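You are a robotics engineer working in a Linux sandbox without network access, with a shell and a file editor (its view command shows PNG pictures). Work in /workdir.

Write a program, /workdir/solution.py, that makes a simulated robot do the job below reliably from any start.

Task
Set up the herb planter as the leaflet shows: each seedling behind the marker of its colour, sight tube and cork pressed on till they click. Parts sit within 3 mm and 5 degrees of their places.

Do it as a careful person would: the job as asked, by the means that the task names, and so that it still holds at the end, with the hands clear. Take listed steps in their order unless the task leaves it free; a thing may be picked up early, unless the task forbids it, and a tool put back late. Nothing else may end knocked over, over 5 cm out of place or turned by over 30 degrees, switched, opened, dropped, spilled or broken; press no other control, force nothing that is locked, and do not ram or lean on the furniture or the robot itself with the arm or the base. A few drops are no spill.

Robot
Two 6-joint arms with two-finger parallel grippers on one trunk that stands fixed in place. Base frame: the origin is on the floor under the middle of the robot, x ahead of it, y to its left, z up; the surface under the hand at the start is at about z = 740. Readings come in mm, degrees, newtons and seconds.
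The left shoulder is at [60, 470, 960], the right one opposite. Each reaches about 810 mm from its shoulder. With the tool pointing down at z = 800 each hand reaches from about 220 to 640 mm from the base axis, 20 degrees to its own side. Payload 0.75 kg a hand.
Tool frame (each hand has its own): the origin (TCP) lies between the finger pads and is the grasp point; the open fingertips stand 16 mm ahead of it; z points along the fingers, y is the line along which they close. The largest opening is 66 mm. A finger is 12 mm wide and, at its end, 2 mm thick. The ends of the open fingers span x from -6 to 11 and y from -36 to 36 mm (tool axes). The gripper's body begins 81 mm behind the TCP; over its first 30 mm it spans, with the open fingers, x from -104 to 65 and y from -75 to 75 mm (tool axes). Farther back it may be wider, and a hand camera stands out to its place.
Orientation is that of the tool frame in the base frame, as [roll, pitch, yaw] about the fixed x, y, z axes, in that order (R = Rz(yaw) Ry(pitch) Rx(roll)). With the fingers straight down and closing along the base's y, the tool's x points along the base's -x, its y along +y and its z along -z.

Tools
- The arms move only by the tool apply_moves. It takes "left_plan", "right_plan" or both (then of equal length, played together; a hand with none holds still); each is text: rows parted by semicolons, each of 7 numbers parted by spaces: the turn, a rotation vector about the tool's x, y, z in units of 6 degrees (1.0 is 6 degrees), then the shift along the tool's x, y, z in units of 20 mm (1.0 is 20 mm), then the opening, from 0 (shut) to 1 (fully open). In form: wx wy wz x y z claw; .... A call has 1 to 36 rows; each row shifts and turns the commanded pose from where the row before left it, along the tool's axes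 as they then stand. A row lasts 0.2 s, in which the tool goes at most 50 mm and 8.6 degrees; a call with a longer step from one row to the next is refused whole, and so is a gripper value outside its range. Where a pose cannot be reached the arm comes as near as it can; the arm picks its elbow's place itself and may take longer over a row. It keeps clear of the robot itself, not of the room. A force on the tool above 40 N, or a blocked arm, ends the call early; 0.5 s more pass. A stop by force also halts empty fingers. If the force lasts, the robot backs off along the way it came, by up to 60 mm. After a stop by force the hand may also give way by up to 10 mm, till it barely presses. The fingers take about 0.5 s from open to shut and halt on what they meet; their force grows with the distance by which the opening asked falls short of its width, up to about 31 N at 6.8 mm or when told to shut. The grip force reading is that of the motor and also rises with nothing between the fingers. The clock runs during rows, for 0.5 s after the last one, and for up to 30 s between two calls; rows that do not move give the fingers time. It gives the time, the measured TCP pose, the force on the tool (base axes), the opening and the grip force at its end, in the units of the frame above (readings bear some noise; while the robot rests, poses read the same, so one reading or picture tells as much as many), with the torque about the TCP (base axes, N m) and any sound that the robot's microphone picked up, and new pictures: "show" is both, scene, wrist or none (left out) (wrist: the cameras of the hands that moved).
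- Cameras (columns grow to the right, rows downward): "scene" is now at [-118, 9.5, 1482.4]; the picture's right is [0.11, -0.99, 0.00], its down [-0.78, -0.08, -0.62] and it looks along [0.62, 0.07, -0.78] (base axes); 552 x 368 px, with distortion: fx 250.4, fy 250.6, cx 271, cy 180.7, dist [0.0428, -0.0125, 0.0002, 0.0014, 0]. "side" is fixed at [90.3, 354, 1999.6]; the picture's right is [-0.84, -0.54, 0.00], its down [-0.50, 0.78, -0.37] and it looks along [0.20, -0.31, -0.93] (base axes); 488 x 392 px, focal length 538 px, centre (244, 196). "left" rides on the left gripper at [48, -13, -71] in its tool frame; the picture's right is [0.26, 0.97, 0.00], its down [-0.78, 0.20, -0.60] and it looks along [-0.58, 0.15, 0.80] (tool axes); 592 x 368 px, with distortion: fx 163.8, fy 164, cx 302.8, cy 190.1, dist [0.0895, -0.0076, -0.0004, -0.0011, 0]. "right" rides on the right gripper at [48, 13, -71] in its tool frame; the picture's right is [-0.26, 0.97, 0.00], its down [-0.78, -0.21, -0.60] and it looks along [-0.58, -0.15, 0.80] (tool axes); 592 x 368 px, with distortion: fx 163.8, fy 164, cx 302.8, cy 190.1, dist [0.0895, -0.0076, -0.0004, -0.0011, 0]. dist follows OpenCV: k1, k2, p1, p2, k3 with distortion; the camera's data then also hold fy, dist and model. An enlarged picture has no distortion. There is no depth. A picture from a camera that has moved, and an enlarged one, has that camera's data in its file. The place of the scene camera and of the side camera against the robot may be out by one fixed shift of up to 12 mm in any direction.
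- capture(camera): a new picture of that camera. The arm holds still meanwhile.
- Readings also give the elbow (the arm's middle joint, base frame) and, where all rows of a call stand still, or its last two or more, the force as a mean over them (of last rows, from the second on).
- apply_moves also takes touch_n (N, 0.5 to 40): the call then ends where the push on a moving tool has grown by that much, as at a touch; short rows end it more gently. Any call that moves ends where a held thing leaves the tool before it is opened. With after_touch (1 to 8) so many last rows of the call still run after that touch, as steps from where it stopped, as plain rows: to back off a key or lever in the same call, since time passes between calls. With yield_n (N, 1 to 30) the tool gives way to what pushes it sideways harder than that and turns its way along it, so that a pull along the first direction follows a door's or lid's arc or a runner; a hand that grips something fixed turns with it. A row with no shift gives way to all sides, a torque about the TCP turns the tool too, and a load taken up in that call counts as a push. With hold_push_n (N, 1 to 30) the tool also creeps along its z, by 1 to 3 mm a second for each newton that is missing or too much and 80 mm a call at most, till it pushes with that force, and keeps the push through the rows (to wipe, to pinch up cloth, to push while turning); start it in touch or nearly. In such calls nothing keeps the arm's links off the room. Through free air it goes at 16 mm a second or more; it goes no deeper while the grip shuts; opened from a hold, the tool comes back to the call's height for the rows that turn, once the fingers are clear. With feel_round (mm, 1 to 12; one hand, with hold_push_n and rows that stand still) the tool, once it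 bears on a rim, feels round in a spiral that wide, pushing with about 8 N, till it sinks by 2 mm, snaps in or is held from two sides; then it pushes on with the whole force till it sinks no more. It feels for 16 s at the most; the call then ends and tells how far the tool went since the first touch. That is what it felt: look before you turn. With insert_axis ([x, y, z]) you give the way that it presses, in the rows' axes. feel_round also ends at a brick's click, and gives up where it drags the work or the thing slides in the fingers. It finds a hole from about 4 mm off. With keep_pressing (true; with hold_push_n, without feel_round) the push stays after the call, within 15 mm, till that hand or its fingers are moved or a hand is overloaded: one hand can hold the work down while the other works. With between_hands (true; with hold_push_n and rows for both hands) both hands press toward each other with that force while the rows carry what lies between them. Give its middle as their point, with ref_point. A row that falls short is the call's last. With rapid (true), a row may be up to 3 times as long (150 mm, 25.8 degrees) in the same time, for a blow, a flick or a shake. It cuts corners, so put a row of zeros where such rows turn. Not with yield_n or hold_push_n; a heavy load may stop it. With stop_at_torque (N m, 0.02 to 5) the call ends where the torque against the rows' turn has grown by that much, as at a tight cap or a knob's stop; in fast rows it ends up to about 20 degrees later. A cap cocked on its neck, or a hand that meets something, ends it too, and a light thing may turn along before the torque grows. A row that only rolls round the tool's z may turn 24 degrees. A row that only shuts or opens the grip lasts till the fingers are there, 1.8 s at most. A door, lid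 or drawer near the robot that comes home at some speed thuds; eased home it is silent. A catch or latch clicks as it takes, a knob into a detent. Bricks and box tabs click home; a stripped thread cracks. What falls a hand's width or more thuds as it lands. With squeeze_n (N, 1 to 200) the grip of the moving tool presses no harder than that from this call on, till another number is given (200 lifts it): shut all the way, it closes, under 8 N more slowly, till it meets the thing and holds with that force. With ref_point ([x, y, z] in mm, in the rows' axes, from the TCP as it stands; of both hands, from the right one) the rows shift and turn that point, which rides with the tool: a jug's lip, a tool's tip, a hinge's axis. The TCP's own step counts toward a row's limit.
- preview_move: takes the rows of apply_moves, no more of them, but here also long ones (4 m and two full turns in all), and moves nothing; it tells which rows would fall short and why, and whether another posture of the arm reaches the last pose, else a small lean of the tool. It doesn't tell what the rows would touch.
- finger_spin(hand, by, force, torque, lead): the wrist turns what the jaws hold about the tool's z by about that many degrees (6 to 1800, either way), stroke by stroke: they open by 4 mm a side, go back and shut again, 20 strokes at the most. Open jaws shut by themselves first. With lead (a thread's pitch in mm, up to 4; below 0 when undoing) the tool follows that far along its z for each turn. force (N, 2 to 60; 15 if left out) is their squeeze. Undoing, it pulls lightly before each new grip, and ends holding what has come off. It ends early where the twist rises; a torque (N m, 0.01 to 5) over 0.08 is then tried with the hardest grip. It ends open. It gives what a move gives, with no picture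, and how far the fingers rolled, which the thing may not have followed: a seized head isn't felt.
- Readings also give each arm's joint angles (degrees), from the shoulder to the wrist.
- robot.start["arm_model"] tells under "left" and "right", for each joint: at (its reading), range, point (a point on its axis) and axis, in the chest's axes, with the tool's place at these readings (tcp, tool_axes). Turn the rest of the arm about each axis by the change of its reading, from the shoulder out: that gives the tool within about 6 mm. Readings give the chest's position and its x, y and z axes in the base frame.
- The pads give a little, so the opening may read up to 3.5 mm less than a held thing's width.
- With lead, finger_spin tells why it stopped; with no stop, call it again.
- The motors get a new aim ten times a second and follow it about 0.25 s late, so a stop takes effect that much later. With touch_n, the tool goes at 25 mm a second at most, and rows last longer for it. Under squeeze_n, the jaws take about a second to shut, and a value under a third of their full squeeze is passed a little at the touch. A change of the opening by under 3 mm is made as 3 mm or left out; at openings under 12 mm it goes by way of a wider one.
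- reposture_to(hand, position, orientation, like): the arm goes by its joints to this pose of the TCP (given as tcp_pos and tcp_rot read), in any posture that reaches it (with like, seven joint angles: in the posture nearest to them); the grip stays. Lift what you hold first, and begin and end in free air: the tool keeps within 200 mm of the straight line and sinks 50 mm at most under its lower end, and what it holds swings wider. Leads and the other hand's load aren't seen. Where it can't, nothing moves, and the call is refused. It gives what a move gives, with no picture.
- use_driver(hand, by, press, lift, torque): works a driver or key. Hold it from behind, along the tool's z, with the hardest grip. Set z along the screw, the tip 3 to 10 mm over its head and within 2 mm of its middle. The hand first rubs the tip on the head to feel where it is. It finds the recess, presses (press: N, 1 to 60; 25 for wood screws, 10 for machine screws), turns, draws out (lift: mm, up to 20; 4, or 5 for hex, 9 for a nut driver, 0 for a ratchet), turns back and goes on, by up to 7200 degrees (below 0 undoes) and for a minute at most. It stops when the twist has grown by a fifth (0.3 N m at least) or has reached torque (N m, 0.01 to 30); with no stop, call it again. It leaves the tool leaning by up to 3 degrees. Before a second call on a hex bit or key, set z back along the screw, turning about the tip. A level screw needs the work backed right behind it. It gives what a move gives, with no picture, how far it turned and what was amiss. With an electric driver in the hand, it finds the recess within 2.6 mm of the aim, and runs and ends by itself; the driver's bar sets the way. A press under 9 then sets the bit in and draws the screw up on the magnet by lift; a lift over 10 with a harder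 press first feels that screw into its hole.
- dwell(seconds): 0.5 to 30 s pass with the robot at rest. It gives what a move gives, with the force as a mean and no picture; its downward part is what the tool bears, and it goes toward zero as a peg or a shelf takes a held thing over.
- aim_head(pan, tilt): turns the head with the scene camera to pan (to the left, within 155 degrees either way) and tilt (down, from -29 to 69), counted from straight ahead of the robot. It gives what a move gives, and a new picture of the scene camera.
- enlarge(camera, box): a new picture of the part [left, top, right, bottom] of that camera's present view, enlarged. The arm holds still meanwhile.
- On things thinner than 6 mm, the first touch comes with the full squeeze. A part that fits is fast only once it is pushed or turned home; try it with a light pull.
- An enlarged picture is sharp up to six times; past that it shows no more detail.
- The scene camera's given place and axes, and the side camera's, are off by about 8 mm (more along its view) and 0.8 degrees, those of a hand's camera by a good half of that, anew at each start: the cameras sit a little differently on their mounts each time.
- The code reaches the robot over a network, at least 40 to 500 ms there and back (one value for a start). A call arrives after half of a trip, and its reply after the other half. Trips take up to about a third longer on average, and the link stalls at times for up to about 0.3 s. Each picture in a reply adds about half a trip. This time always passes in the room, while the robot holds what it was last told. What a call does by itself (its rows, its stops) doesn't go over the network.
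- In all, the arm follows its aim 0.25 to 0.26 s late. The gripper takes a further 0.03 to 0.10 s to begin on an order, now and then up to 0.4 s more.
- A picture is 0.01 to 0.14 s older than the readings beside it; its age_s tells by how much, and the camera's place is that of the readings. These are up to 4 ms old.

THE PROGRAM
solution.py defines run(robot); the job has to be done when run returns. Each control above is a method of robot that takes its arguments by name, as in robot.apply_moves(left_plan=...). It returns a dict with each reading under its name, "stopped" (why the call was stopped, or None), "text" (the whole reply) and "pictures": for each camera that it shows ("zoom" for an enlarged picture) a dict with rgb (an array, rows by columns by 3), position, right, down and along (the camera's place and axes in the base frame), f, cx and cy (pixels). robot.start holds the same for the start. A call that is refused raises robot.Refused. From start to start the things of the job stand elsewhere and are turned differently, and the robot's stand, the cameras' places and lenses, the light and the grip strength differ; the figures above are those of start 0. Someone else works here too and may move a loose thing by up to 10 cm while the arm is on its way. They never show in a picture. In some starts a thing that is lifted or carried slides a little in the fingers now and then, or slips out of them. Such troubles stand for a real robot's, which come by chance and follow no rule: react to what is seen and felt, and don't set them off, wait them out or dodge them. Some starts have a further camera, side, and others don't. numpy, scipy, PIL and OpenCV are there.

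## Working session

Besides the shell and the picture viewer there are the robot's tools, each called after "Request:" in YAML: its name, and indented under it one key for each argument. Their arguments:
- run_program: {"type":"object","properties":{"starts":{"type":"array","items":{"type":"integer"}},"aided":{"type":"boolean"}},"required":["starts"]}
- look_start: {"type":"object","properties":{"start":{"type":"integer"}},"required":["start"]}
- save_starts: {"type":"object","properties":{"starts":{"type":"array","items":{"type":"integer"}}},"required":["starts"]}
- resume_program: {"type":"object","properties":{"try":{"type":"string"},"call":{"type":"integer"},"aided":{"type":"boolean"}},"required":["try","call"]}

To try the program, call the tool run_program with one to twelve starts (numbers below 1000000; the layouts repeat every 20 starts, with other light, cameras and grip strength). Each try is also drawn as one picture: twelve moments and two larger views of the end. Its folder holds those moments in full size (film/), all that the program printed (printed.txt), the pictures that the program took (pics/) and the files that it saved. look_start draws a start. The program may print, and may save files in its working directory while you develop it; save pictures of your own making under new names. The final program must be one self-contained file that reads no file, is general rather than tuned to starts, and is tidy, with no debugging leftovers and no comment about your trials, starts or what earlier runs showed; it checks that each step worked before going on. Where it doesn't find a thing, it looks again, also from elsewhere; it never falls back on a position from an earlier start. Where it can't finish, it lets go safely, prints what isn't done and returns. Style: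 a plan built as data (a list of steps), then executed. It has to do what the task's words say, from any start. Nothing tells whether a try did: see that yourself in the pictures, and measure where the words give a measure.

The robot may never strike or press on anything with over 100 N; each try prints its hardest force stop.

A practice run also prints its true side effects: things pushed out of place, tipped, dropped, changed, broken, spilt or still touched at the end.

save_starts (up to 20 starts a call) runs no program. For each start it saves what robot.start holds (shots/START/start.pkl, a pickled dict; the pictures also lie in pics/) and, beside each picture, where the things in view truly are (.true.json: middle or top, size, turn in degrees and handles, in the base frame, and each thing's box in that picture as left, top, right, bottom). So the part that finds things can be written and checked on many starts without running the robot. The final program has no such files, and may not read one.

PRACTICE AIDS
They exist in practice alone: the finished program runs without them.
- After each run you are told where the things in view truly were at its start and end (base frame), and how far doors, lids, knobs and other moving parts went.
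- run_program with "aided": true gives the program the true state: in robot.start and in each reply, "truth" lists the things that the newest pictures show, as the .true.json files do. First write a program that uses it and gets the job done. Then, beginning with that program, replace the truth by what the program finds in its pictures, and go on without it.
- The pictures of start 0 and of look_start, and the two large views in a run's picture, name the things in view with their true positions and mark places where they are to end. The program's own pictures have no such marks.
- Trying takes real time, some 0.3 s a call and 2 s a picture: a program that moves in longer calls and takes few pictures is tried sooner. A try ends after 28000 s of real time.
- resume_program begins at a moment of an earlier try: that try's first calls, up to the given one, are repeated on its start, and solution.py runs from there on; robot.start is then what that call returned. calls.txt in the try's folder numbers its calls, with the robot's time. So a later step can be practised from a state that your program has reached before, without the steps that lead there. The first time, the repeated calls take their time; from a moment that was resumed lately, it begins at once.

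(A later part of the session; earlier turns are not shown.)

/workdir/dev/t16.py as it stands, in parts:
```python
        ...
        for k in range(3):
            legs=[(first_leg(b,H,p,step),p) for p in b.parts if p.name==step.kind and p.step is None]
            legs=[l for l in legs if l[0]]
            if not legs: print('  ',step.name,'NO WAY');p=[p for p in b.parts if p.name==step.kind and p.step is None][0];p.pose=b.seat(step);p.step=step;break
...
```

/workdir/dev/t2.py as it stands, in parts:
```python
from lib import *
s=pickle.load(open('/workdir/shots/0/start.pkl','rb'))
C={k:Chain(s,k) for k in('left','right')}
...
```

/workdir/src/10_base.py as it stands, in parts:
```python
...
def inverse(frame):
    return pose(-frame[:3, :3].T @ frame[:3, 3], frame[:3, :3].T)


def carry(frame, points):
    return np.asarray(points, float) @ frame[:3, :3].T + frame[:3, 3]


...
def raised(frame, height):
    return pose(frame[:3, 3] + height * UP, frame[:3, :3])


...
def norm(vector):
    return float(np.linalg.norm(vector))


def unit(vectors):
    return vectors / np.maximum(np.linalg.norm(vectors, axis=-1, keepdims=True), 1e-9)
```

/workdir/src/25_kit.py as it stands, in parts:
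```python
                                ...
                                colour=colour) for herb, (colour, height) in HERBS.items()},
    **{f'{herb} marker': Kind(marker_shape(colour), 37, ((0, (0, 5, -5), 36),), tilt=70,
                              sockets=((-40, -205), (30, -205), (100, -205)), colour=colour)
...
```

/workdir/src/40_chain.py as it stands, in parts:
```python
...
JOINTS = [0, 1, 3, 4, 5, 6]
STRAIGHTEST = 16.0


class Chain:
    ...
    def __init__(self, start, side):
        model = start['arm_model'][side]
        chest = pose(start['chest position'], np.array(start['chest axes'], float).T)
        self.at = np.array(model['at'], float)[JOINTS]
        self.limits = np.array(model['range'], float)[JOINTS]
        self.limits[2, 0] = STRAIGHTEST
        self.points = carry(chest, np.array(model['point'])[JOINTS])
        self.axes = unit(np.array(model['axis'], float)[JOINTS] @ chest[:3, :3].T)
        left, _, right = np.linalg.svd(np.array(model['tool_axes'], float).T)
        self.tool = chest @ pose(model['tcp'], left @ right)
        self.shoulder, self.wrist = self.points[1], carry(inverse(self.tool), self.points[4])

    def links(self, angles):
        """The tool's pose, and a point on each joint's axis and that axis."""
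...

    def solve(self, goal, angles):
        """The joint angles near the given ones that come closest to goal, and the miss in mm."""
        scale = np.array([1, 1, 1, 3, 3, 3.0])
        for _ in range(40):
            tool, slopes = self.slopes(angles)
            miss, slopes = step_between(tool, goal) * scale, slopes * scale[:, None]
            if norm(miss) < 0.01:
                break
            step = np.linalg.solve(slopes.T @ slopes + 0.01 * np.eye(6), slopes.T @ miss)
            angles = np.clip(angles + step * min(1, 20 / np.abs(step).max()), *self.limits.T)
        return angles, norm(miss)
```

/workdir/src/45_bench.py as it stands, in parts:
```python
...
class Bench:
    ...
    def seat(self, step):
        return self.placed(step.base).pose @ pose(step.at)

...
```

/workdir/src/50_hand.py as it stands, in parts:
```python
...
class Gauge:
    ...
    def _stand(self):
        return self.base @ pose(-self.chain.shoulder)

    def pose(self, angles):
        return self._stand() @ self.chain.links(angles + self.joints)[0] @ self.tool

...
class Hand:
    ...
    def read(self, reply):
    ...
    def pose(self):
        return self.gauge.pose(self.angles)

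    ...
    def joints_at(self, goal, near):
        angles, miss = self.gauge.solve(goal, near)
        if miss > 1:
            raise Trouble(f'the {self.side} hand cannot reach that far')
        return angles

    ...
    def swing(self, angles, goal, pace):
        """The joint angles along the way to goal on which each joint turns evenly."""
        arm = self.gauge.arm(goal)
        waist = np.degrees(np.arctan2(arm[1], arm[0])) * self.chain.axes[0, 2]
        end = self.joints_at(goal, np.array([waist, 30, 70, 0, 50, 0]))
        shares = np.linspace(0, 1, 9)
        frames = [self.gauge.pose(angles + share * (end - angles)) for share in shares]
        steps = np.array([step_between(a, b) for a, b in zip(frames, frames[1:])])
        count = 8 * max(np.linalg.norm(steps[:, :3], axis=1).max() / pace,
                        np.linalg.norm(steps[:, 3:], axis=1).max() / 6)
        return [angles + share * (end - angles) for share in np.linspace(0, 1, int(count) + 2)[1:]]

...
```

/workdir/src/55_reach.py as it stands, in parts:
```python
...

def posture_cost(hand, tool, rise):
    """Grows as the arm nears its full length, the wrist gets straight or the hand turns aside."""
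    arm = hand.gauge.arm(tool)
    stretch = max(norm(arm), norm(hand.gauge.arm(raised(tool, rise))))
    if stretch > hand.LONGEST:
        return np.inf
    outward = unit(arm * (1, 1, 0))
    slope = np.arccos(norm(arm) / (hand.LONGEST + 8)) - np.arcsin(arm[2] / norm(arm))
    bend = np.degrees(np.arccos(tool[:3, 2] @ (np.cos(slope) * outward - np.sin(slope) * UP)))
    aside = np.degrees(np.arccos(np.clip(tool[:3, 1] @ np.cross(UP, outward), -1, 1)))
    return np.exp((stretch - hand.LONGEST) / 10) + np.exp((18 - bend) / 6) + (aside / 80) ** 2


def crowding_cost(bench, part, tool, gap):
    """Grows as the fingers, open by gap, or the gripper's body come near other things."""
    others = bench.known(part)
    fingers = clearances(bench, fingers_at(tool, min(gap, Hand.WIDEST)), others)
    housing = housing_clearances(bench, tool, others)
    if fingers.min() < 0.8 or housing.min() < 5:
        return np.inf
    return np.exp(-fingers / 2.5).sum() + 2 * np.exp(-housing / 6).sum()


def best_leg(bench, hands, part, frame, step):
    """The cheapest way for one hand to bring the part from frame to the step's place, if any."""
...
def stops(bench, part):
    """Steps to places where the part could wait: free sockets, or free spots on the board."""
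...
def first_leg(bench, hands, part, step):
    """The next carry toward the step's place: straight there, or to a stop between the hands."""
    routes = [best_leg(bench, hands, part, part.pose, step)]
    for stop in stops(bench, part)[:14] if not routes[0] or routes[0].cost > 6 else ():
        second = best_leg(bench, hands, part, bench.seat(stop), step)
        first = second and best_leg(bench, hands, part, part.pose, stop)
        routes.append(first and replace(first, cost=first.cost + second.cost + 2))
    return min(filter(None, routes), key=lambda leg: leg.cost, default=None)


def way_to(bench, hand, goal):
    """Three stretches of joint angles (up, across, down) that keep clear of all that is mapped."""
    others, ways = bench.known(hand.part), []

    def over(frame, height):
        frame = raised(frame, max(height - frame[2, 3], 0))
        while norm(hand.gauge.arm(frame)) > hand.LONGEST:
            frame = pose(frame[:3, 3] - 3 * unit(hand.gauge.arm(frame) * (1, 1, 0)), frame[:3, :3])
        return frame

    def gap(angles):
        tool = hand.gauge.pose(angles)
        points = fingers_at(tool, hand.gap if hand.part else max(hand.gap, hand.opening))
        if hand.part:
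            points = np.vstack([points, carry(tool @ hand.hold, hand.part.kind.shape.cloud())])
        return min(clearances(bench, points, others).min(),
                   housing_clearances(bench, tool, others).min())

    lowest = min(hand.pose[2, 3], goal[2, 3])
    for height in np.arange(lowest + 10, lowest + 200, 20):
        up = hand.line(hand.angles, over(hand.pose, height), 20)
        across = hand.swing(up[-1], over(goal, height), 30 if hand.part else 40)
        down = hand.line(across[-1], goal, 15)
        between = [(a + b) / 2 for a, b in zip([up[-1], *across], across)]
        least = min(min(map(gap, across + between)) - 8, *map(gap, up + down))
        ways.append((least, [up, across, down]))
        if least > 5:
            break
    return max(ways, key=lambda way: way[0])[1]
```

```bash
cd /workdir && python3 - <<'E'
p='src/40_chain.py';s=open(p).read()
s=s.replace("STRAIGHTEST = 16.0\n","FULL_LENGTH = 602.0\nCRANK = 12.5\n").replace("        self.limits[2, 0] = STRAIGHTEST\n","        self.limits[2, 0] = CRANK + 3\n")
s=s.replace('''    def solve(self, goal, angles):''','''    def posture(self, goal):
        """Nearly the joint angles that reach goal with the elbow up and the wrist bent forward."""
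        arm = carry(goal, self.wrist) - self.shoulder
        fold, slope = np.degrees(np.arccos([min(norm(arm) / FULL_LENGTH, 1), unit(arm)[2]]))
        waist = np.degrees(np.arctan2(arm[1], arm[0])) * self.axes[0, 2]
        angles = np.array([waist, slope - fold - CRANK, 2 * fold + CRANK, 0, 0, 0])
        straight, _, axes = self.links(angles)
        forearm = np.c_[np.cross(axes[4], axes[3]), axes[4], axes[3]]
        bent = Rotation.from_matrix(forearm.T @ goal[:3, :3] @ straight[:3, :3].T @ forearm)
        angles[3:] = bent.as_euler('ZYZ', degrees=True) * (1, 1, np.sign(axes[5] @ axes[3]))
        return angles

    def solve(self, goal, angles):''')
open(p,'w').write(s)
p='src/50_hand.py';s=open(p).read()
s=s.replace('''    def solve(self, goal, angles):
        angles, miss = self.chain.solve(inverse(self._stand()) @ goal @ inverse(self.tool),
                                        angles + self.joints)
        return angles - self.joints, miss
''','''    def posture(self, goal):
        return self.chain.posture(inverse(self._stand()) @ goal @ inverse(self.tool)) - self.joints

    def solve(self, goal, angles):
        angles, miss = self.chain.solve(inverse(self._stand()) @ goal @ inverse(self.tool),
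                                        angles + self.joints)
        return angles - self.joints, miss
''')
a=s.index("        arm = self.gauge.arm(goal)\n        waist");b=s.index("        shares = np.linspace(0, 1, 9)")
s=s[:a]+"        end = self.joints_at(goal, self.gauge.posture(goal))\n"+s[b:]
open(p,'w').write(s)
p='src/55_reach.py';s=open(p).read()
a=s.index("def posture_cost");b=s.index("def crowding_cost")
s=s[:a]+'''def posture_cost(hand, tool, rise):
    """Grows as the arm nears its full length, and as the wrist gets straight or twisted."""
    stretch = max(norm(hand.gauge.arm(raised(tool, height))) for height in (0, rise))
    if stretch > hand.LONGEST:
        return np.inf
    roll, bend, spin = hand.gauge.posture(tool)[3:]
    return np.exp((stretch - hand.LONGEST) / 10) + np.exp((18 - bend) / 6) \\
        + (roll / 100) ** 2 + (spin / 150) ** 8


'''+s[b:]
open(p,'w').write(s)
p='dev/t16.py';s=open(p).read()
s=s.replace("for p in b.parts if p.name==step.kind and p.step is None]\n            legs=[l","for p in sorted([p for p in b.parts if p.name==step.kind and p.step is None],key=lambda p:-p.pose[1,3])[:1]]\n            legs=[l")
open(p,'w').write(s)
E
cd dev && python3 t16.py | grep -v "float\|tube" | cut -c1-170
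```

```text
shift (0, -100)
   deck -> deck  right cost 0.77 h-0 t15 y35 489 567 [ 55.  42.  84. -17.  47.  65.] [ 45.  53.  53. -12.  64.  49.] 0.1s
   cork -> stop [-45.  70.   0.] left cost 3.18 h-60 t15 y1 501 548 [ 41.  43.  80.   7.  44. -24.] [57. 52. 62.  1. 51. -4.] 12.6s
   cork -> cork  right cost 0.75 h30 t10 y-0 512 481 [55. 44. 76. -5. 51. 28.] [28. 34. 86.  0. 50. -2.] 13.1s
   basil pot -> basil pot  right cost 0.84 h50 t25 y-2 528 542 [ 69.  48.  70. -12.  39.  27.] [43. 47. 65.  4. 44. -9.] 0.4s
   chives pot -> chives pot  right cost 0.80 h50 t15 y-1 486 532 [64. 39. 85. -5. 42. 18.] [ 38.  44.  69.   4.  53. -14.] 0.5s
   parsley pot -> parsley pot  right cost 0.84 h60 t10 y-0 431 512 [ 58.  30. 101.   1.  40.  -2.] [ 31.  39.  76.   6.  56. -31.] 0.6s
   parsley seedling -> parsley seedling  right cost 0.73 h90 t10 y-0 377 526 [ 49.  21. 114.  11.  37. -49.] [ 30.  41.  71.  10.  64. -64.] 0.5s
   basil seedling -> basil seedling  right cost 1.32 h-0 t25 y0 294 570 [ 57.  13. 133. -48.  28. 100.] [ 50.  53.  51. -22.  62.  58.] 0.3s
   chives seedling -> chives seedling  right cost 0.89 h90 t15 y-1 278 553 [ 27.   9. 137.  27.  31. -86.] [ 35.  47.  59.  13.  65. -60.] 0.4s
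   basil marker -> basil marker  right cost 0.56 h-0 t15 y0 449 564 [21. 32. 96. -9. 39. 27.] [ 51.  51.  54. -13.  66.  55.] 0.1s
   chives marker -> chives marker  right cost 0.57 h-0 t10 y0 339 525 [ 28.  16. 123.  -9.  32.  36.] [45. 42. 71. -8. 60. 48.] 0.1s
   parsley marker -> parsley marker  right cost 0.52 h-0 t10 y0 401 479 [ 24.  25. 108.  -6.  38.  28.] [39. 33. 87. -8. 53. 43.] 0.1s
shift (0, -50)
   deck -> deck  right cost 1.26 h-0 t10 y-35 484 566 [ 52.  41.  85. -10.  49.  58.] [42. 52. 53. -7. 68. 45.] 0.1s
   cork -> stop [-45.  70.   0.] left cost 3.17 h-60 t15 y1 470 507 [ 36.  38.  90.   9.  39. -30.] [54. 44. 78.  2. 44. -8.] 15.1s
   cork -> cork  right cost 0.73 h40 t15 y-1 534 488 [58. 49. 68. -6. 49. 21.] [ 32.  35.  84.   3.  46. -10.] 15.6s
   basil pot -> basil pot  right cost 0.95 h50 t30 y-3 560 560 [ 71.  55.  56. -16.  41.  31.] [47. 52. 56.  3. 42. -5.] 0.4s
   chives pot -> chives pot  right cost 0.80 h50 t20 y-2 514 546 [67. 44. 75. -9. 42. 23.] [ 42.  47.  63.   4.  50. -10.] 0.5s
   parsley pot -> parsley pot  right cost 0.83 h60 t10 y-0 474 539 [61. 36. 88. -0. 45.  1.] [ 36.  45.  65.   5.  61. -26.] 0.6s
   parsley seedling -> parsley seedling  right cost 0.72 h60 t10 y-0 409 541 [ 56.  26. 106.   1.  38.  -5.] [ 36.  44.  65.   5.  62. -26.] 0.5s
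   basil seedling -> basil seedling  left cost 1.18 h-70 t35 y5 568 535 [69. 58. 52.  1. 36. -2.] [ 40.  46.  67.  27.  39. -47.] 0.3s
   chives seedling -> chives seedling  right cost 1.18 h-0 t20 y0 289 567 [ 52.  11. 134. -37.  27.  84.] [ 48.  51.  53. -16.  64.  53.] 0.4s
   basil marker -> basil marker  right cost 1.14 h-0 t25 y0 437 583 [ 29.  32.  99. -24.  29.  48.] [ 57.  58.  43. -23.  67.  63.] 0.1s
   chives marker -> chives marker  right cost 0.59 h-0 t10 y0 365 561 [ 35.  20. 117. -10.  35.  43.] [48. 50. 56. -8. 68. 51.] 0.1s
   parsley marker -> parsley marker  right cost 0.51 h-0 t10 y0 424 511 [ 30.  28. 102.  -8.  41.  35.] [43. 39. 76. -8. 58. 47.] 0.1s
shift (0, 0)
   deck -> deck  left cost 1.11 h-0 t25 y35 504 572 [ 61.  46.  79. -30.  47.  80.] [ 51.  55.  50. -22.  60.  59.] 0.1s
   cork -> stop [-45.  70.   0.] left cost 3.25 h-60 t10 y0 458 485 [ 32.  36.  93.   7.  43. -33.] [ 51.  40.  85.   2.  46. -11.] 14.4s
   cork -> cork  right cost 0.78 h50 t20 y-2 557 500 [60. 54. 58. -4. 48. 12.] [ 35.  38.  80.   7.  43. -19.] 15.0s
   basil pot -> basil pot  left cost 1.20 h-80 t15 y1 329 568 [ 44.  17. 125.  20.  27. -53.] [ 39.  52.  52.  11.  65. -45.] 0.7s
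   chives pot -> chives pot  right cost 0.88 h50 t25 y-2 544 562 [ 70.  51.  63. -12.  43.  27.] [45. 52. 55.  3. 48. -6.] 0.6s
   parsley pot -> parsley pot  right cost 0.85 h60 t15 y-1 500 553 [64. 41. 80. -1. 44.  5.] [ 40.  48.  60.   6.  58. -23.] 0.8s
   parsley seedling -> parsley seedling  right cost 0.75 h60 t15 y-1 433 554 [ 60.  30. 100.   0.  36.  -1.] [ 40.  47.  59.   6.  60. -23.] 0.7s
   basil seedling -> basil seedling  left cost 0.77 h-70 t25 y3 555 533 [67. 52. 59.  2. 44. -4.] [ 38.  44.  68.  18.  48. -42.] 0.4s
   chives seedling -> chives seedling  right cost 1.62 h10 t30 y-1 296 569 [ 61.  15. 133. -63.  26. 107.] [ 52.  53.  51. -24.  55.  53.] 0.3s
   basil marker -> basil marker  right cost 3.23 h5 t40 y-1 418 590 [ 36.  33. 104. -70.  21.  94.] [ 63.  63.  37. -38.  61.  71.] 0.1s
   chives marker -> chives marker  right cost 0.88 h-0 t20 y0 369 576 [ 45.  22. 116. -28.  31.  68.] [ 54.  55.  47. -18.  67.  60.] 0.1s
   parsley marker -> parsley marker  right cost 0.50 h-0 t15 y0 436 534 [ 37.  30.  99. -14.  39.  47.] [ 48.  44.  68. -13.  59.  54.] 0.1s
shift (50, -50)
   deck -> deck  left cost 2.20 h-0 t25 y118 503 581 [ 54.  45.  79. -29.  44.  73.] [ 45.  58.  44. -20.  61.  52.] 0.1s
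   cork -> stop [-45.  70.   0.] left cost 3.18 h-60 t15 y1 511 538 [ 33.  45.  76.   9.  46. -33.] [ 50.  50.  66.   4.  50. -12.] 13.2s
   cork -> cork  right cost 0.75 h40 t20 y-1 545 513 [54. 52. 63. -7. 46. 18.] [ 29.  40.  75.   5.  45. -14.] 13.7s
   basil pot -> basil pot  right cost 1.33 h50 t35 y-4 562 579 [ 67.  57.  55. -17.  36.  28.] [ 43.  58.  46.   6.  41. -10.] 0.3s
   chives pot -> chives pot  right cost 0.92 h40 t25 y-2 523 565 [ 64.  47.  72. -16.  40.  34.] [40. 52. 54.  0. 49. -0.] 0.4s
   parsley pot -> parsley pot  right cost 0.90 h50 t15 y-1 482 561 [57. 38. 86. -3. 41.  9.] [ 33.  50.  56.   5.  60. -19.] 0.7s
   parsley seedling -> parsley seedling  right cost 0.80 h-0 t20 y0 432 556 [ 59.  30. 100. -26.  42.  77.] [ 39.  48.  58. -14.  59.  45.] 0.6s
   basil seedling -> basil seedling  left cost 1.71 h-60 t40 y5 574 550 [67. 60. 49. -8. 32. 12.] [ 38.  51.  61.  26.  34. -39.] 0.3s
   chives seedling -> chives seedling  right cost 1.85 h-0 t30 y0 298 576 [ 50.  15. 132. -63.  25. 106.] [ 46.  55.  47. -25.  58.  56.] 0.3s
   basil marker -> basil marker  right cost 2.23 h-0 t35 y0 452 591 [ 28.  36.  95. -43.  23.  64.] [ 55.  63.  37. -32.  63.  66.] 0.1s
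   chives marker -> chives marker  right cost 0.78 h-0 t20 y0 376 569 [ 34.  23. 115. -24.  28.  54.] [ 47.  53.  51. -16.  63.  53.] 0.1s
   parsley marker -> parsley marker  right cost 0.48 h-0 t15 y0 451 534 [ 28.  32.  95. -11.  40.  35.] [ 41.  44.  67. -11.  58.  46.] 0.1s
shift (50, 0)
   deck -> deck  left cost 1.72 h-0 t20 y118 475 561 [ 49.  40.  88. -23.  41.  65.] [ 40.  52.  56. -15.  58.  46.] 0.1s
   cork -> stop [-45.  70.   0.] left cost 3.35 h-60 t15 y1 485 501 [ 28.  40.  85.  12.  43. -40.] [ 46.  43.  80.   5.  43. -18.] 12.0s
   cork -> cork  right cost 0.91 h50 t25 y-2 566 525 [56. 58. 53. -3. 45.  8.] [ 32.  43.  71.  11.  42. -25.] 12.4s
   basil pot -> basil pot  left cost 1.92 h10 t35 y-1 349 573 [ 59.  24. 121. -61.  38. 120.] [ 48.  57.  49. -35.  59.  72.] 0.3s
   chives pot -> chives pot  right cost 1.13 h40 t35 y-3 540 564 [ 68.  52.  65. -28.  35.  47.] [44. 54. 54. -3. 37.  6.] 0.3s
   parsley pot -> parsley pot  right cost 1.08 h50 t20 y-2 507 572 [60. 43. 78. -6. 40. 14.] [ 37.  54.  50.   5.  57. -15.] 0.4s
   parsley seedling -> parsley seedling  right cost 0.95 h10 t25 y-1 454 565 [ 63.  34.  94. -31.  40.  75.] [ 43.  51.  53. -16.  55.  39.] 0.4s
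   basil seedling -> basil seedling  left cost 0.92 h-60 t30 y4 559 550 [64. 54. 57. -3. 39.  6.] [ 35.  48.  61.  17.  45. -35.] 0.3s
   chives seedling -> chives seedling  right cost 2.55 h10 t40 y-1 301 576 [ 57.  19. 132. -91.  28. 131.] [ 50.  57.  47. -34.  48.  57.] 0.2s
   basil marker -> basil marker  right cost 5.38 h5 t55 y-1 428 593 [  35.   40.  101. -115.   27.  136.] [ 61.  68.  35. -56.  55.  82.] 0.1s
   chives marker -> chives marker  right cost 1.49 h-0 t35 y0 368 575 [ 45.  25. 116. -65.  27. 102.] [ 54.  57.  48. -33.  58.  68.] 0.1s
   parsley marker -> parsley marker  right cost 0.54 h-0 t20 y0 461 555 [ 34.  35.  92. -18.  38.  47.] [ 46.  49.  58. -17.  59.  53.] 0.1s
shift (50, 50)
   deck -> deck  left cost 1.07 h-0 t25 y35 490 569 [ 53.  43.  83. -30.  42.  73.] [ 43.  55.  51. -20.  57.  52.] 0.1s
   cork -> stop [  0. -20.   0.] left cost 3.45 h-20 t15 y0 455 565 [27. 36. 94. -3. 36.  9.] [49. 56. 53. -9. 58. 33.] 9.9s
   cork -> cork  right cost 0.89 h40 t25 y-2 563 550 [51. 57. 54. -7. 44. 15.] [38. 49. 61.  1. 46. -3.] 10.2s
   basil pot -> basil pot  left cost 1.28 h-60 t15 y1 327 569 [ 34.  17. 126.  15.  25. -39.] [ 33.  53.  51.   8.  63. -30.] 0.4s
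   chives pot -> chives pot  left cost 1.73 h-0 t35 y0 359 571 [ 61.  25. 119. -63.  34. 114.] [ 48.  56.  50. -32.  53.  63.] 0.3s
   parsley pot -> parsley pot  right cost 1.72 h50 t25 y-2 534 585 [63. 49. 68. -9. 40. 19.] [ 40.  59.  41.   5.  55. -12.] 0.4s
   parsley seedling -> parsley seedling  right cost 1.26 h20 t35 y-2 464 562 [ 67.  38.  91. -47.  35.  83.] [ 46.  52.  55. -22.  43.  38.] 0.3s
   basil seedling -> basil seedling  left cost 0.73 h-60 t20 y2 549 554 [62. 50. 61. -1. 48.  2.] [ 32.  48.  59.  11.  56. -33.] 0.4s
   chives seedling -> chives seedling  left cost 1.70 h-60 t30 y4 577 562 [65. 59. 47. -4. 44.  7.] [ 37.  51.  55.  16.  47. -31.] 0.3s
   basil marker -> stop [-44.5 -70.   26. ] right cost 4.54 h-0 t30 y0 519 569 [ 37.  46.  73. -28.  39.  55.] [ 52.  54.  51. -28.  58.  63.] 0.6s
   basil marker -> basil marker  left cost 1.76 h-0 t45 y0 583 470 [ 58.  62.  43. -46.  57.  78.] [ 49.  39.  90. -63.  37.  97.] 0.8s
   chives marker -> chives marker  right cost 3.17 h5 t45 y-1 378 589 [ 52.  30. 114. -87.  31. 124.] [ 58.  64.  38. -43.  56.  72.] 0.1s
   parsley marker -> parsley marker  right cost 0.85 h-0 t30 y0 465 569 [ 42.  37.  91. -36.  34.  69.] [ 52.  54.  51. -28.  58.  63.] 0.1s
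shift (100, 50)
   deck -> deck  left cost 1.83 h-0 t20 y118 476 572 [ 40.  40.  88. -21.  38.  55.] [ 33.  55.  50. -12.  59.  37.] 0.1s
   cork -> stop [  0. -20.   0.] left cost 4.02 h-30 t20 y1 482 579 [ 23.  40.  86.   4.  34. -10.] [45. 61. 45. -6. 55. 18.] 6.8s
   cork -> cork  right cost 1.29 h40 t35 y-3 564 557 [48. 59. 54. -8. 33. 13.] [34. 52. 57.  5. 36. -9.] 7.1s
   basil pot -> basil pot  left cost 2.03 h10 t35 y-1 338 574 [ 48.  23. 123. -68.  32. 117.] [ 41.  57.  49. -33.  55.  65.] 0.4s
   chives pot -> chives pot  left cost 2.69 h-10 t40 y1 359 580 [ 54.  27. 118. -84.  27. 119.] [ 44.  60.  45. -31.  45.  50.] 0.2s
   parsley pot -> stop [-135.   70.    0.] left cost 4.24 h-50 t10 y0 492 455 [49. 39. 83.  0. 48. -1.] [46. 33. 94.  1. 43. -4.] 9.4s
   parsley pot -> parsley pot  right cost 1.79 h50 t40 y-5 542 577 [ 63.  54.  64. -20.  24.  28.] [ 36.  59.  47.  15.  36. -23.] 9.7s
   parsley seedling -> parsley seedling  right cost 1.95 h20 t45 y-2 465 570 [ 64.  41.  91. -69.  31. 100.] [ 44.  57.  51. -31.  34.  44.] 0.2s
   basil seedling -> basil seedling  left cost 1.02 h-60 t30 y4 540 567 [57. 50. 65.  3. 35. -5.] [ 28.  53.  53.  20.  50. -42.] 0.3s
   chives seedling -> chives seedling  left cost 2.17 h-30 t45 y4 581 549 [ 68.  64.  44. -41.  42.  62.] [ 40.  52.  61. -17.  24.  23.] 0.2s
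   basil marker -> stop [-44.5 -70.   26. ] right cost 6.50 h-0 t40 y0 535 580 [ 35.  51.  67. -41.  34.  64.] [ 50.  60.  45. -38.  54.  67.] 0.6s
   basil marker -> basil marker  left cost 3.06 h-5 t50 y1 592 485 [ 54.  67.  36. -48.  51.  72.] [ 45.  43.  85. -72.  31.  98.] 0.7sTraceback (most recent call last):
  File "/workdir/dev/t16.py", line 24, in <module>
    print('  ',step.name,'->',leg.step.name,np.array(leg.step.at) if leg.step is not step else '',h.side,'cost %.2f'%leg.cost,desc(A),'y%.0f'%leg.grip[1,3],'%.0f %.0f'%(norm(h.gauge.arm(A)),norm(h.gauge.arm(B))),h.swing(h.angles,A,40)[-1].round(),h.swing(h.angles,B,40)[-1].round(),'%.1fs'%(time.time()-t))
                                                                                                                                                                                                                                                       ~~~~~~~^^^^^^^^^^^^^^^
  File "/workdir/src/50_hand.py", line 145, in swing
    end = self.joints_at(goal, self.gauge.posture(goal))
  File "/workdir/src/50_hand.py", line 132, in joints_at
    raise Trouble(f'the {self.side} hand cannot reach that far')
lib.Trouble: the right hand cannot reach that far
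```

```bash
cd /workdir && python3 - <<'E'
import pickle
s=pickle.load(open('shots/0/start.pkl','rb'));print(s['arm_model']['left']['range'],s['arm_model']['right']['range'])
p='src/55_reach.py';s=open(p).read()
s=s.replace('''    roll, bend, spin = hand.gauge.posture(tool)[3:]
    return np.exp((stretch - hand.LONGEST) / 10) + np.exp((18 - bend) / 6) \\
        + (roll / 100) ** 2 + (spin / 150) ** 8
''','''    angles, limits = hand.gauge.posture(tool), hand.chain.limits
    spare = np.minimum(angles - limits[:, 0], limits[:, 1] - angles)[3:].min()
    return np.exp((stretch - hand.LONGEST) / 10) + np.exp((18 - angles[4]) / 6) \\
        + (angles[3] / 100) ** 2 + np.exp((20 - spare) / 4)
''')
a=s.index("    routes = [best_leg");b=s.index("def way_to")
s=s[:a]+'''    best = best_leg(bench, hands, part, part.pose, step)
    for stop in stops(bench, part):
        if best and best.cost < 5:
            break
        second = best_leg(bench, hands, part, bench.seat(stop), step)
        first = second and best_leg(bench, hands, part, part.pose, stop)
        if first and (not best or first.cost + second.cost + 2 < best.cost):
            best = replace(first, cost=first.cost + second.cost + 2)
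    return best


'''+s[b:]
open(p,'w').write(s)
p='src/25_kit.py';s=open(p).read()
s=s.replace("((0, (0, 5, -5), 36),), tilt=70","((0, range(-15, 16, 5), 36),), tilt=70")
open(p,'w').write(s)
E
cd dev && python3 t16.py | grep  "shift\|stop\|marker\|NO" | cut -c1-170 | tail -32
```

```text
[[-175.0, 175.0], [-104.0, 70.0], [0.0, 0.0], [2.0, 178.0], [-175.0, 175.0], [-105.0, 126.0], [-175.0, 175.0]] [[-175.0, 175.0], [-104.0, 70.0], [0.0, 0.0], [2.0, 178.0], [-175.0, 175.0], [-105.0, 126.0], [-175.0, 175.0]]
   cork -> stop [  0. -20.   0.] left cost 4.01 h-40 t25 y2 430 575 [ 38.  34. 101.   2.  21.  -4.] [ 58.  60.  48. -10.  49.  23.] 1.2s
   basil marker -> basil marker  right cost 1.13 h-0 t25 y0 437 583 [ 29.  32.  99. -24.  29.  48.] [ 57.  58.  43. -23.  67.  63.] 0.2s
   chives marker -> chives marker  right cost 0.59 h-0 t10 y0 365 561 [ 35.  20. 117. -10.  35.  43.] [48. 50. 56. -8. 68. 51.] 0.2s
   parsley marker -> parsley marker  right cost 0.50 h-0 t10 y0 424 511 [ 30.  28. 102.  -8.  41.  35.] [43. 39. 76. -8. 58. 47.] 0.2s
shift (0, 0)
   cork -> stop [  0. -20.   0.] left cost 3.43 h-30 t15 y1 436 570 [34. 33. 99. -2. 33.  6.] [55. 57. 51. -7. 59. 28.] 1.2s
   basil marker -> basil marker  right cost 3.20 h5 t40 y-1 418 590 [ 36.  33. 104. -70.  21.  94.] [ 63.  63.  37. -38.  61.  71.] 0.2s
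   chives marker -> chives marker  right cost 0.88 h-0 t20 y0 369 576 [ 45.  22. 116. -28.  31.  68.] [ 54.  55.  47. -18.  67.  60.] 0.2s
   parsley marker -> parsley marker  right cost 0.50 h-0 t15 y0 436 534 [ 37.  30.  99. -14.  39.  47.] [ 48.  44.  68. -13.  59.  54.] 0.2s
shift (50, -50)
   cork -> stop [  0. -20.   0.] left cost 4.40 h-60 t30 y4 465 585 [ 30.  40.  91.  33.  27. -57.] [ 51.  64.  41.   6.  45. -12.] 1.1s
   basil marker -> basil marker  right cost 2.23 h-0 t35 y0 452 591 [ 28.  36.  95. -43.  23.  64.] [ 55.  63.  37. -32.  63.  66.] 0.2s
   chives marker -> chives marker  right cost 0.78 h-0 t20 y0 376 569 [ 34.  23. 115. -24.  28.  54.] [ 47.  53.  51. -16.  63.  53.] 0.2s
   parsley marker -> parsley marker  right cost 0.48 h-0 t15 y0 451 534 [ 28.  32.  95. -11.  40.  35.] [ 41.  44.  67. -11.  58.  46.] 0.2s
shift (50, 0)
   cork -> stop [  0. -20.   0.] left cost 3.68 h-30 t20 y1 460 583 [31. 37. 92. -1. 31.  2.] [52. 62. 43. -9. 57. 26.] 1.0s
   basil marker -> basil marker  right cost 4.97 h5 t55 y-1 428 593 [  35.   40.  101. -115.   27.  136.] [ 61.  68.  35. -56.  55.  82.] 0.2s
   chives marker -> chives marker  right cost 1.45 h-0 t35 y0 368 575 [ 45.  25. 116. -65.  27. 102.] [ 54.  57.  48. -33.  58.  68.] 0.2s
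   parsley marker -> parsley marker  right cost 0.54 h-0 t20 y0 461 555 [ 34.  35.  92. -18.  38.  47.] [ 46.  49.  58. -17.  59.  53.] 0.2s
shift (50, 50)
   cork -> stop [  0. -20.   0.] left cost 3.45 h-20 t15 y0 455 565 [27. 36. 94. -3. 36.  9.] [49. 56. 53. -9. 58. 33.] 0.9s
   basil marker -> stop [-44.5 -70.   26. ] right cost 4.51 h-0 t30 y0 519 569 [ 37.  46.  73. -28.  39.  55.] [ 52.  54.  51. -28.  58.  63.] 1.3s
   basil marker -> basil marker  left cost 1.72 h-0 t45 y0 583 470 [ 58.  62.  43. -46.  57.  78.] [ 49.  39.  90. -63.  37.  97.] 1.5s
   chives marker -> chives marker  right cost 2.88 h-0 t55 y0 376 588 [ 56.  34. 115. -98.  43. 141.] [ 61.  67.  39. -58.  58.  87.] 0.2s
   parsley marker -> parsley marker  right cost 0.84 h-0 t30 y0 465 569 [ 42.  37.  91. -36.  34.  69.] [ 52.  54.  51. -28.  58.  63.] 0.2s
shift (100, 50)
   cork -> stop [  0. -20.   0.] left cost 4.02 h-30 t20 y1 482 579 [ 23.  40.  86.   4.  34. -10.] [45. 61. 45. -6. 55. 18.] 0.7s
   parsley pot -> stop [-45.  70.   0.] left cost 4.89 h-40 t15 y1 474 502 [50. 37. 88. -4. 40. 13.] [40. 41. 79.  0. 44. -0.] 2.0s
   basil marker -> stop [-44.5 -70.   26. ] right cost 6.45 h-0 t40 y0 535 580 [ 35.  51.  67. -41.  34.  64.] [ 50.  60.  45. -38.  54.  67.] 1.1s
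   basil marker -> basil marker  left cost 3.02 h-5 t55 y1 585 477 [ 55.  65.  41. -58.  48.  81.] [ 46.  43.  87. -86.  32. 112.] 1.3s
   chives marker -> chives marker  right cost 4.90 h10 t55 y-2 385 590 [  47.   35.  112. -116.   33.  144.] [ 55.  67.  37. -55.  45.  75.] 0.2s
   parsley marker -> parsley marker  right cost 1.46 h-0 t40 y0 479 580 [ 40.  42.  87. -54.  31.  83.] [ 50.  60.  45. -38.  54.  67.] 0.2s
```

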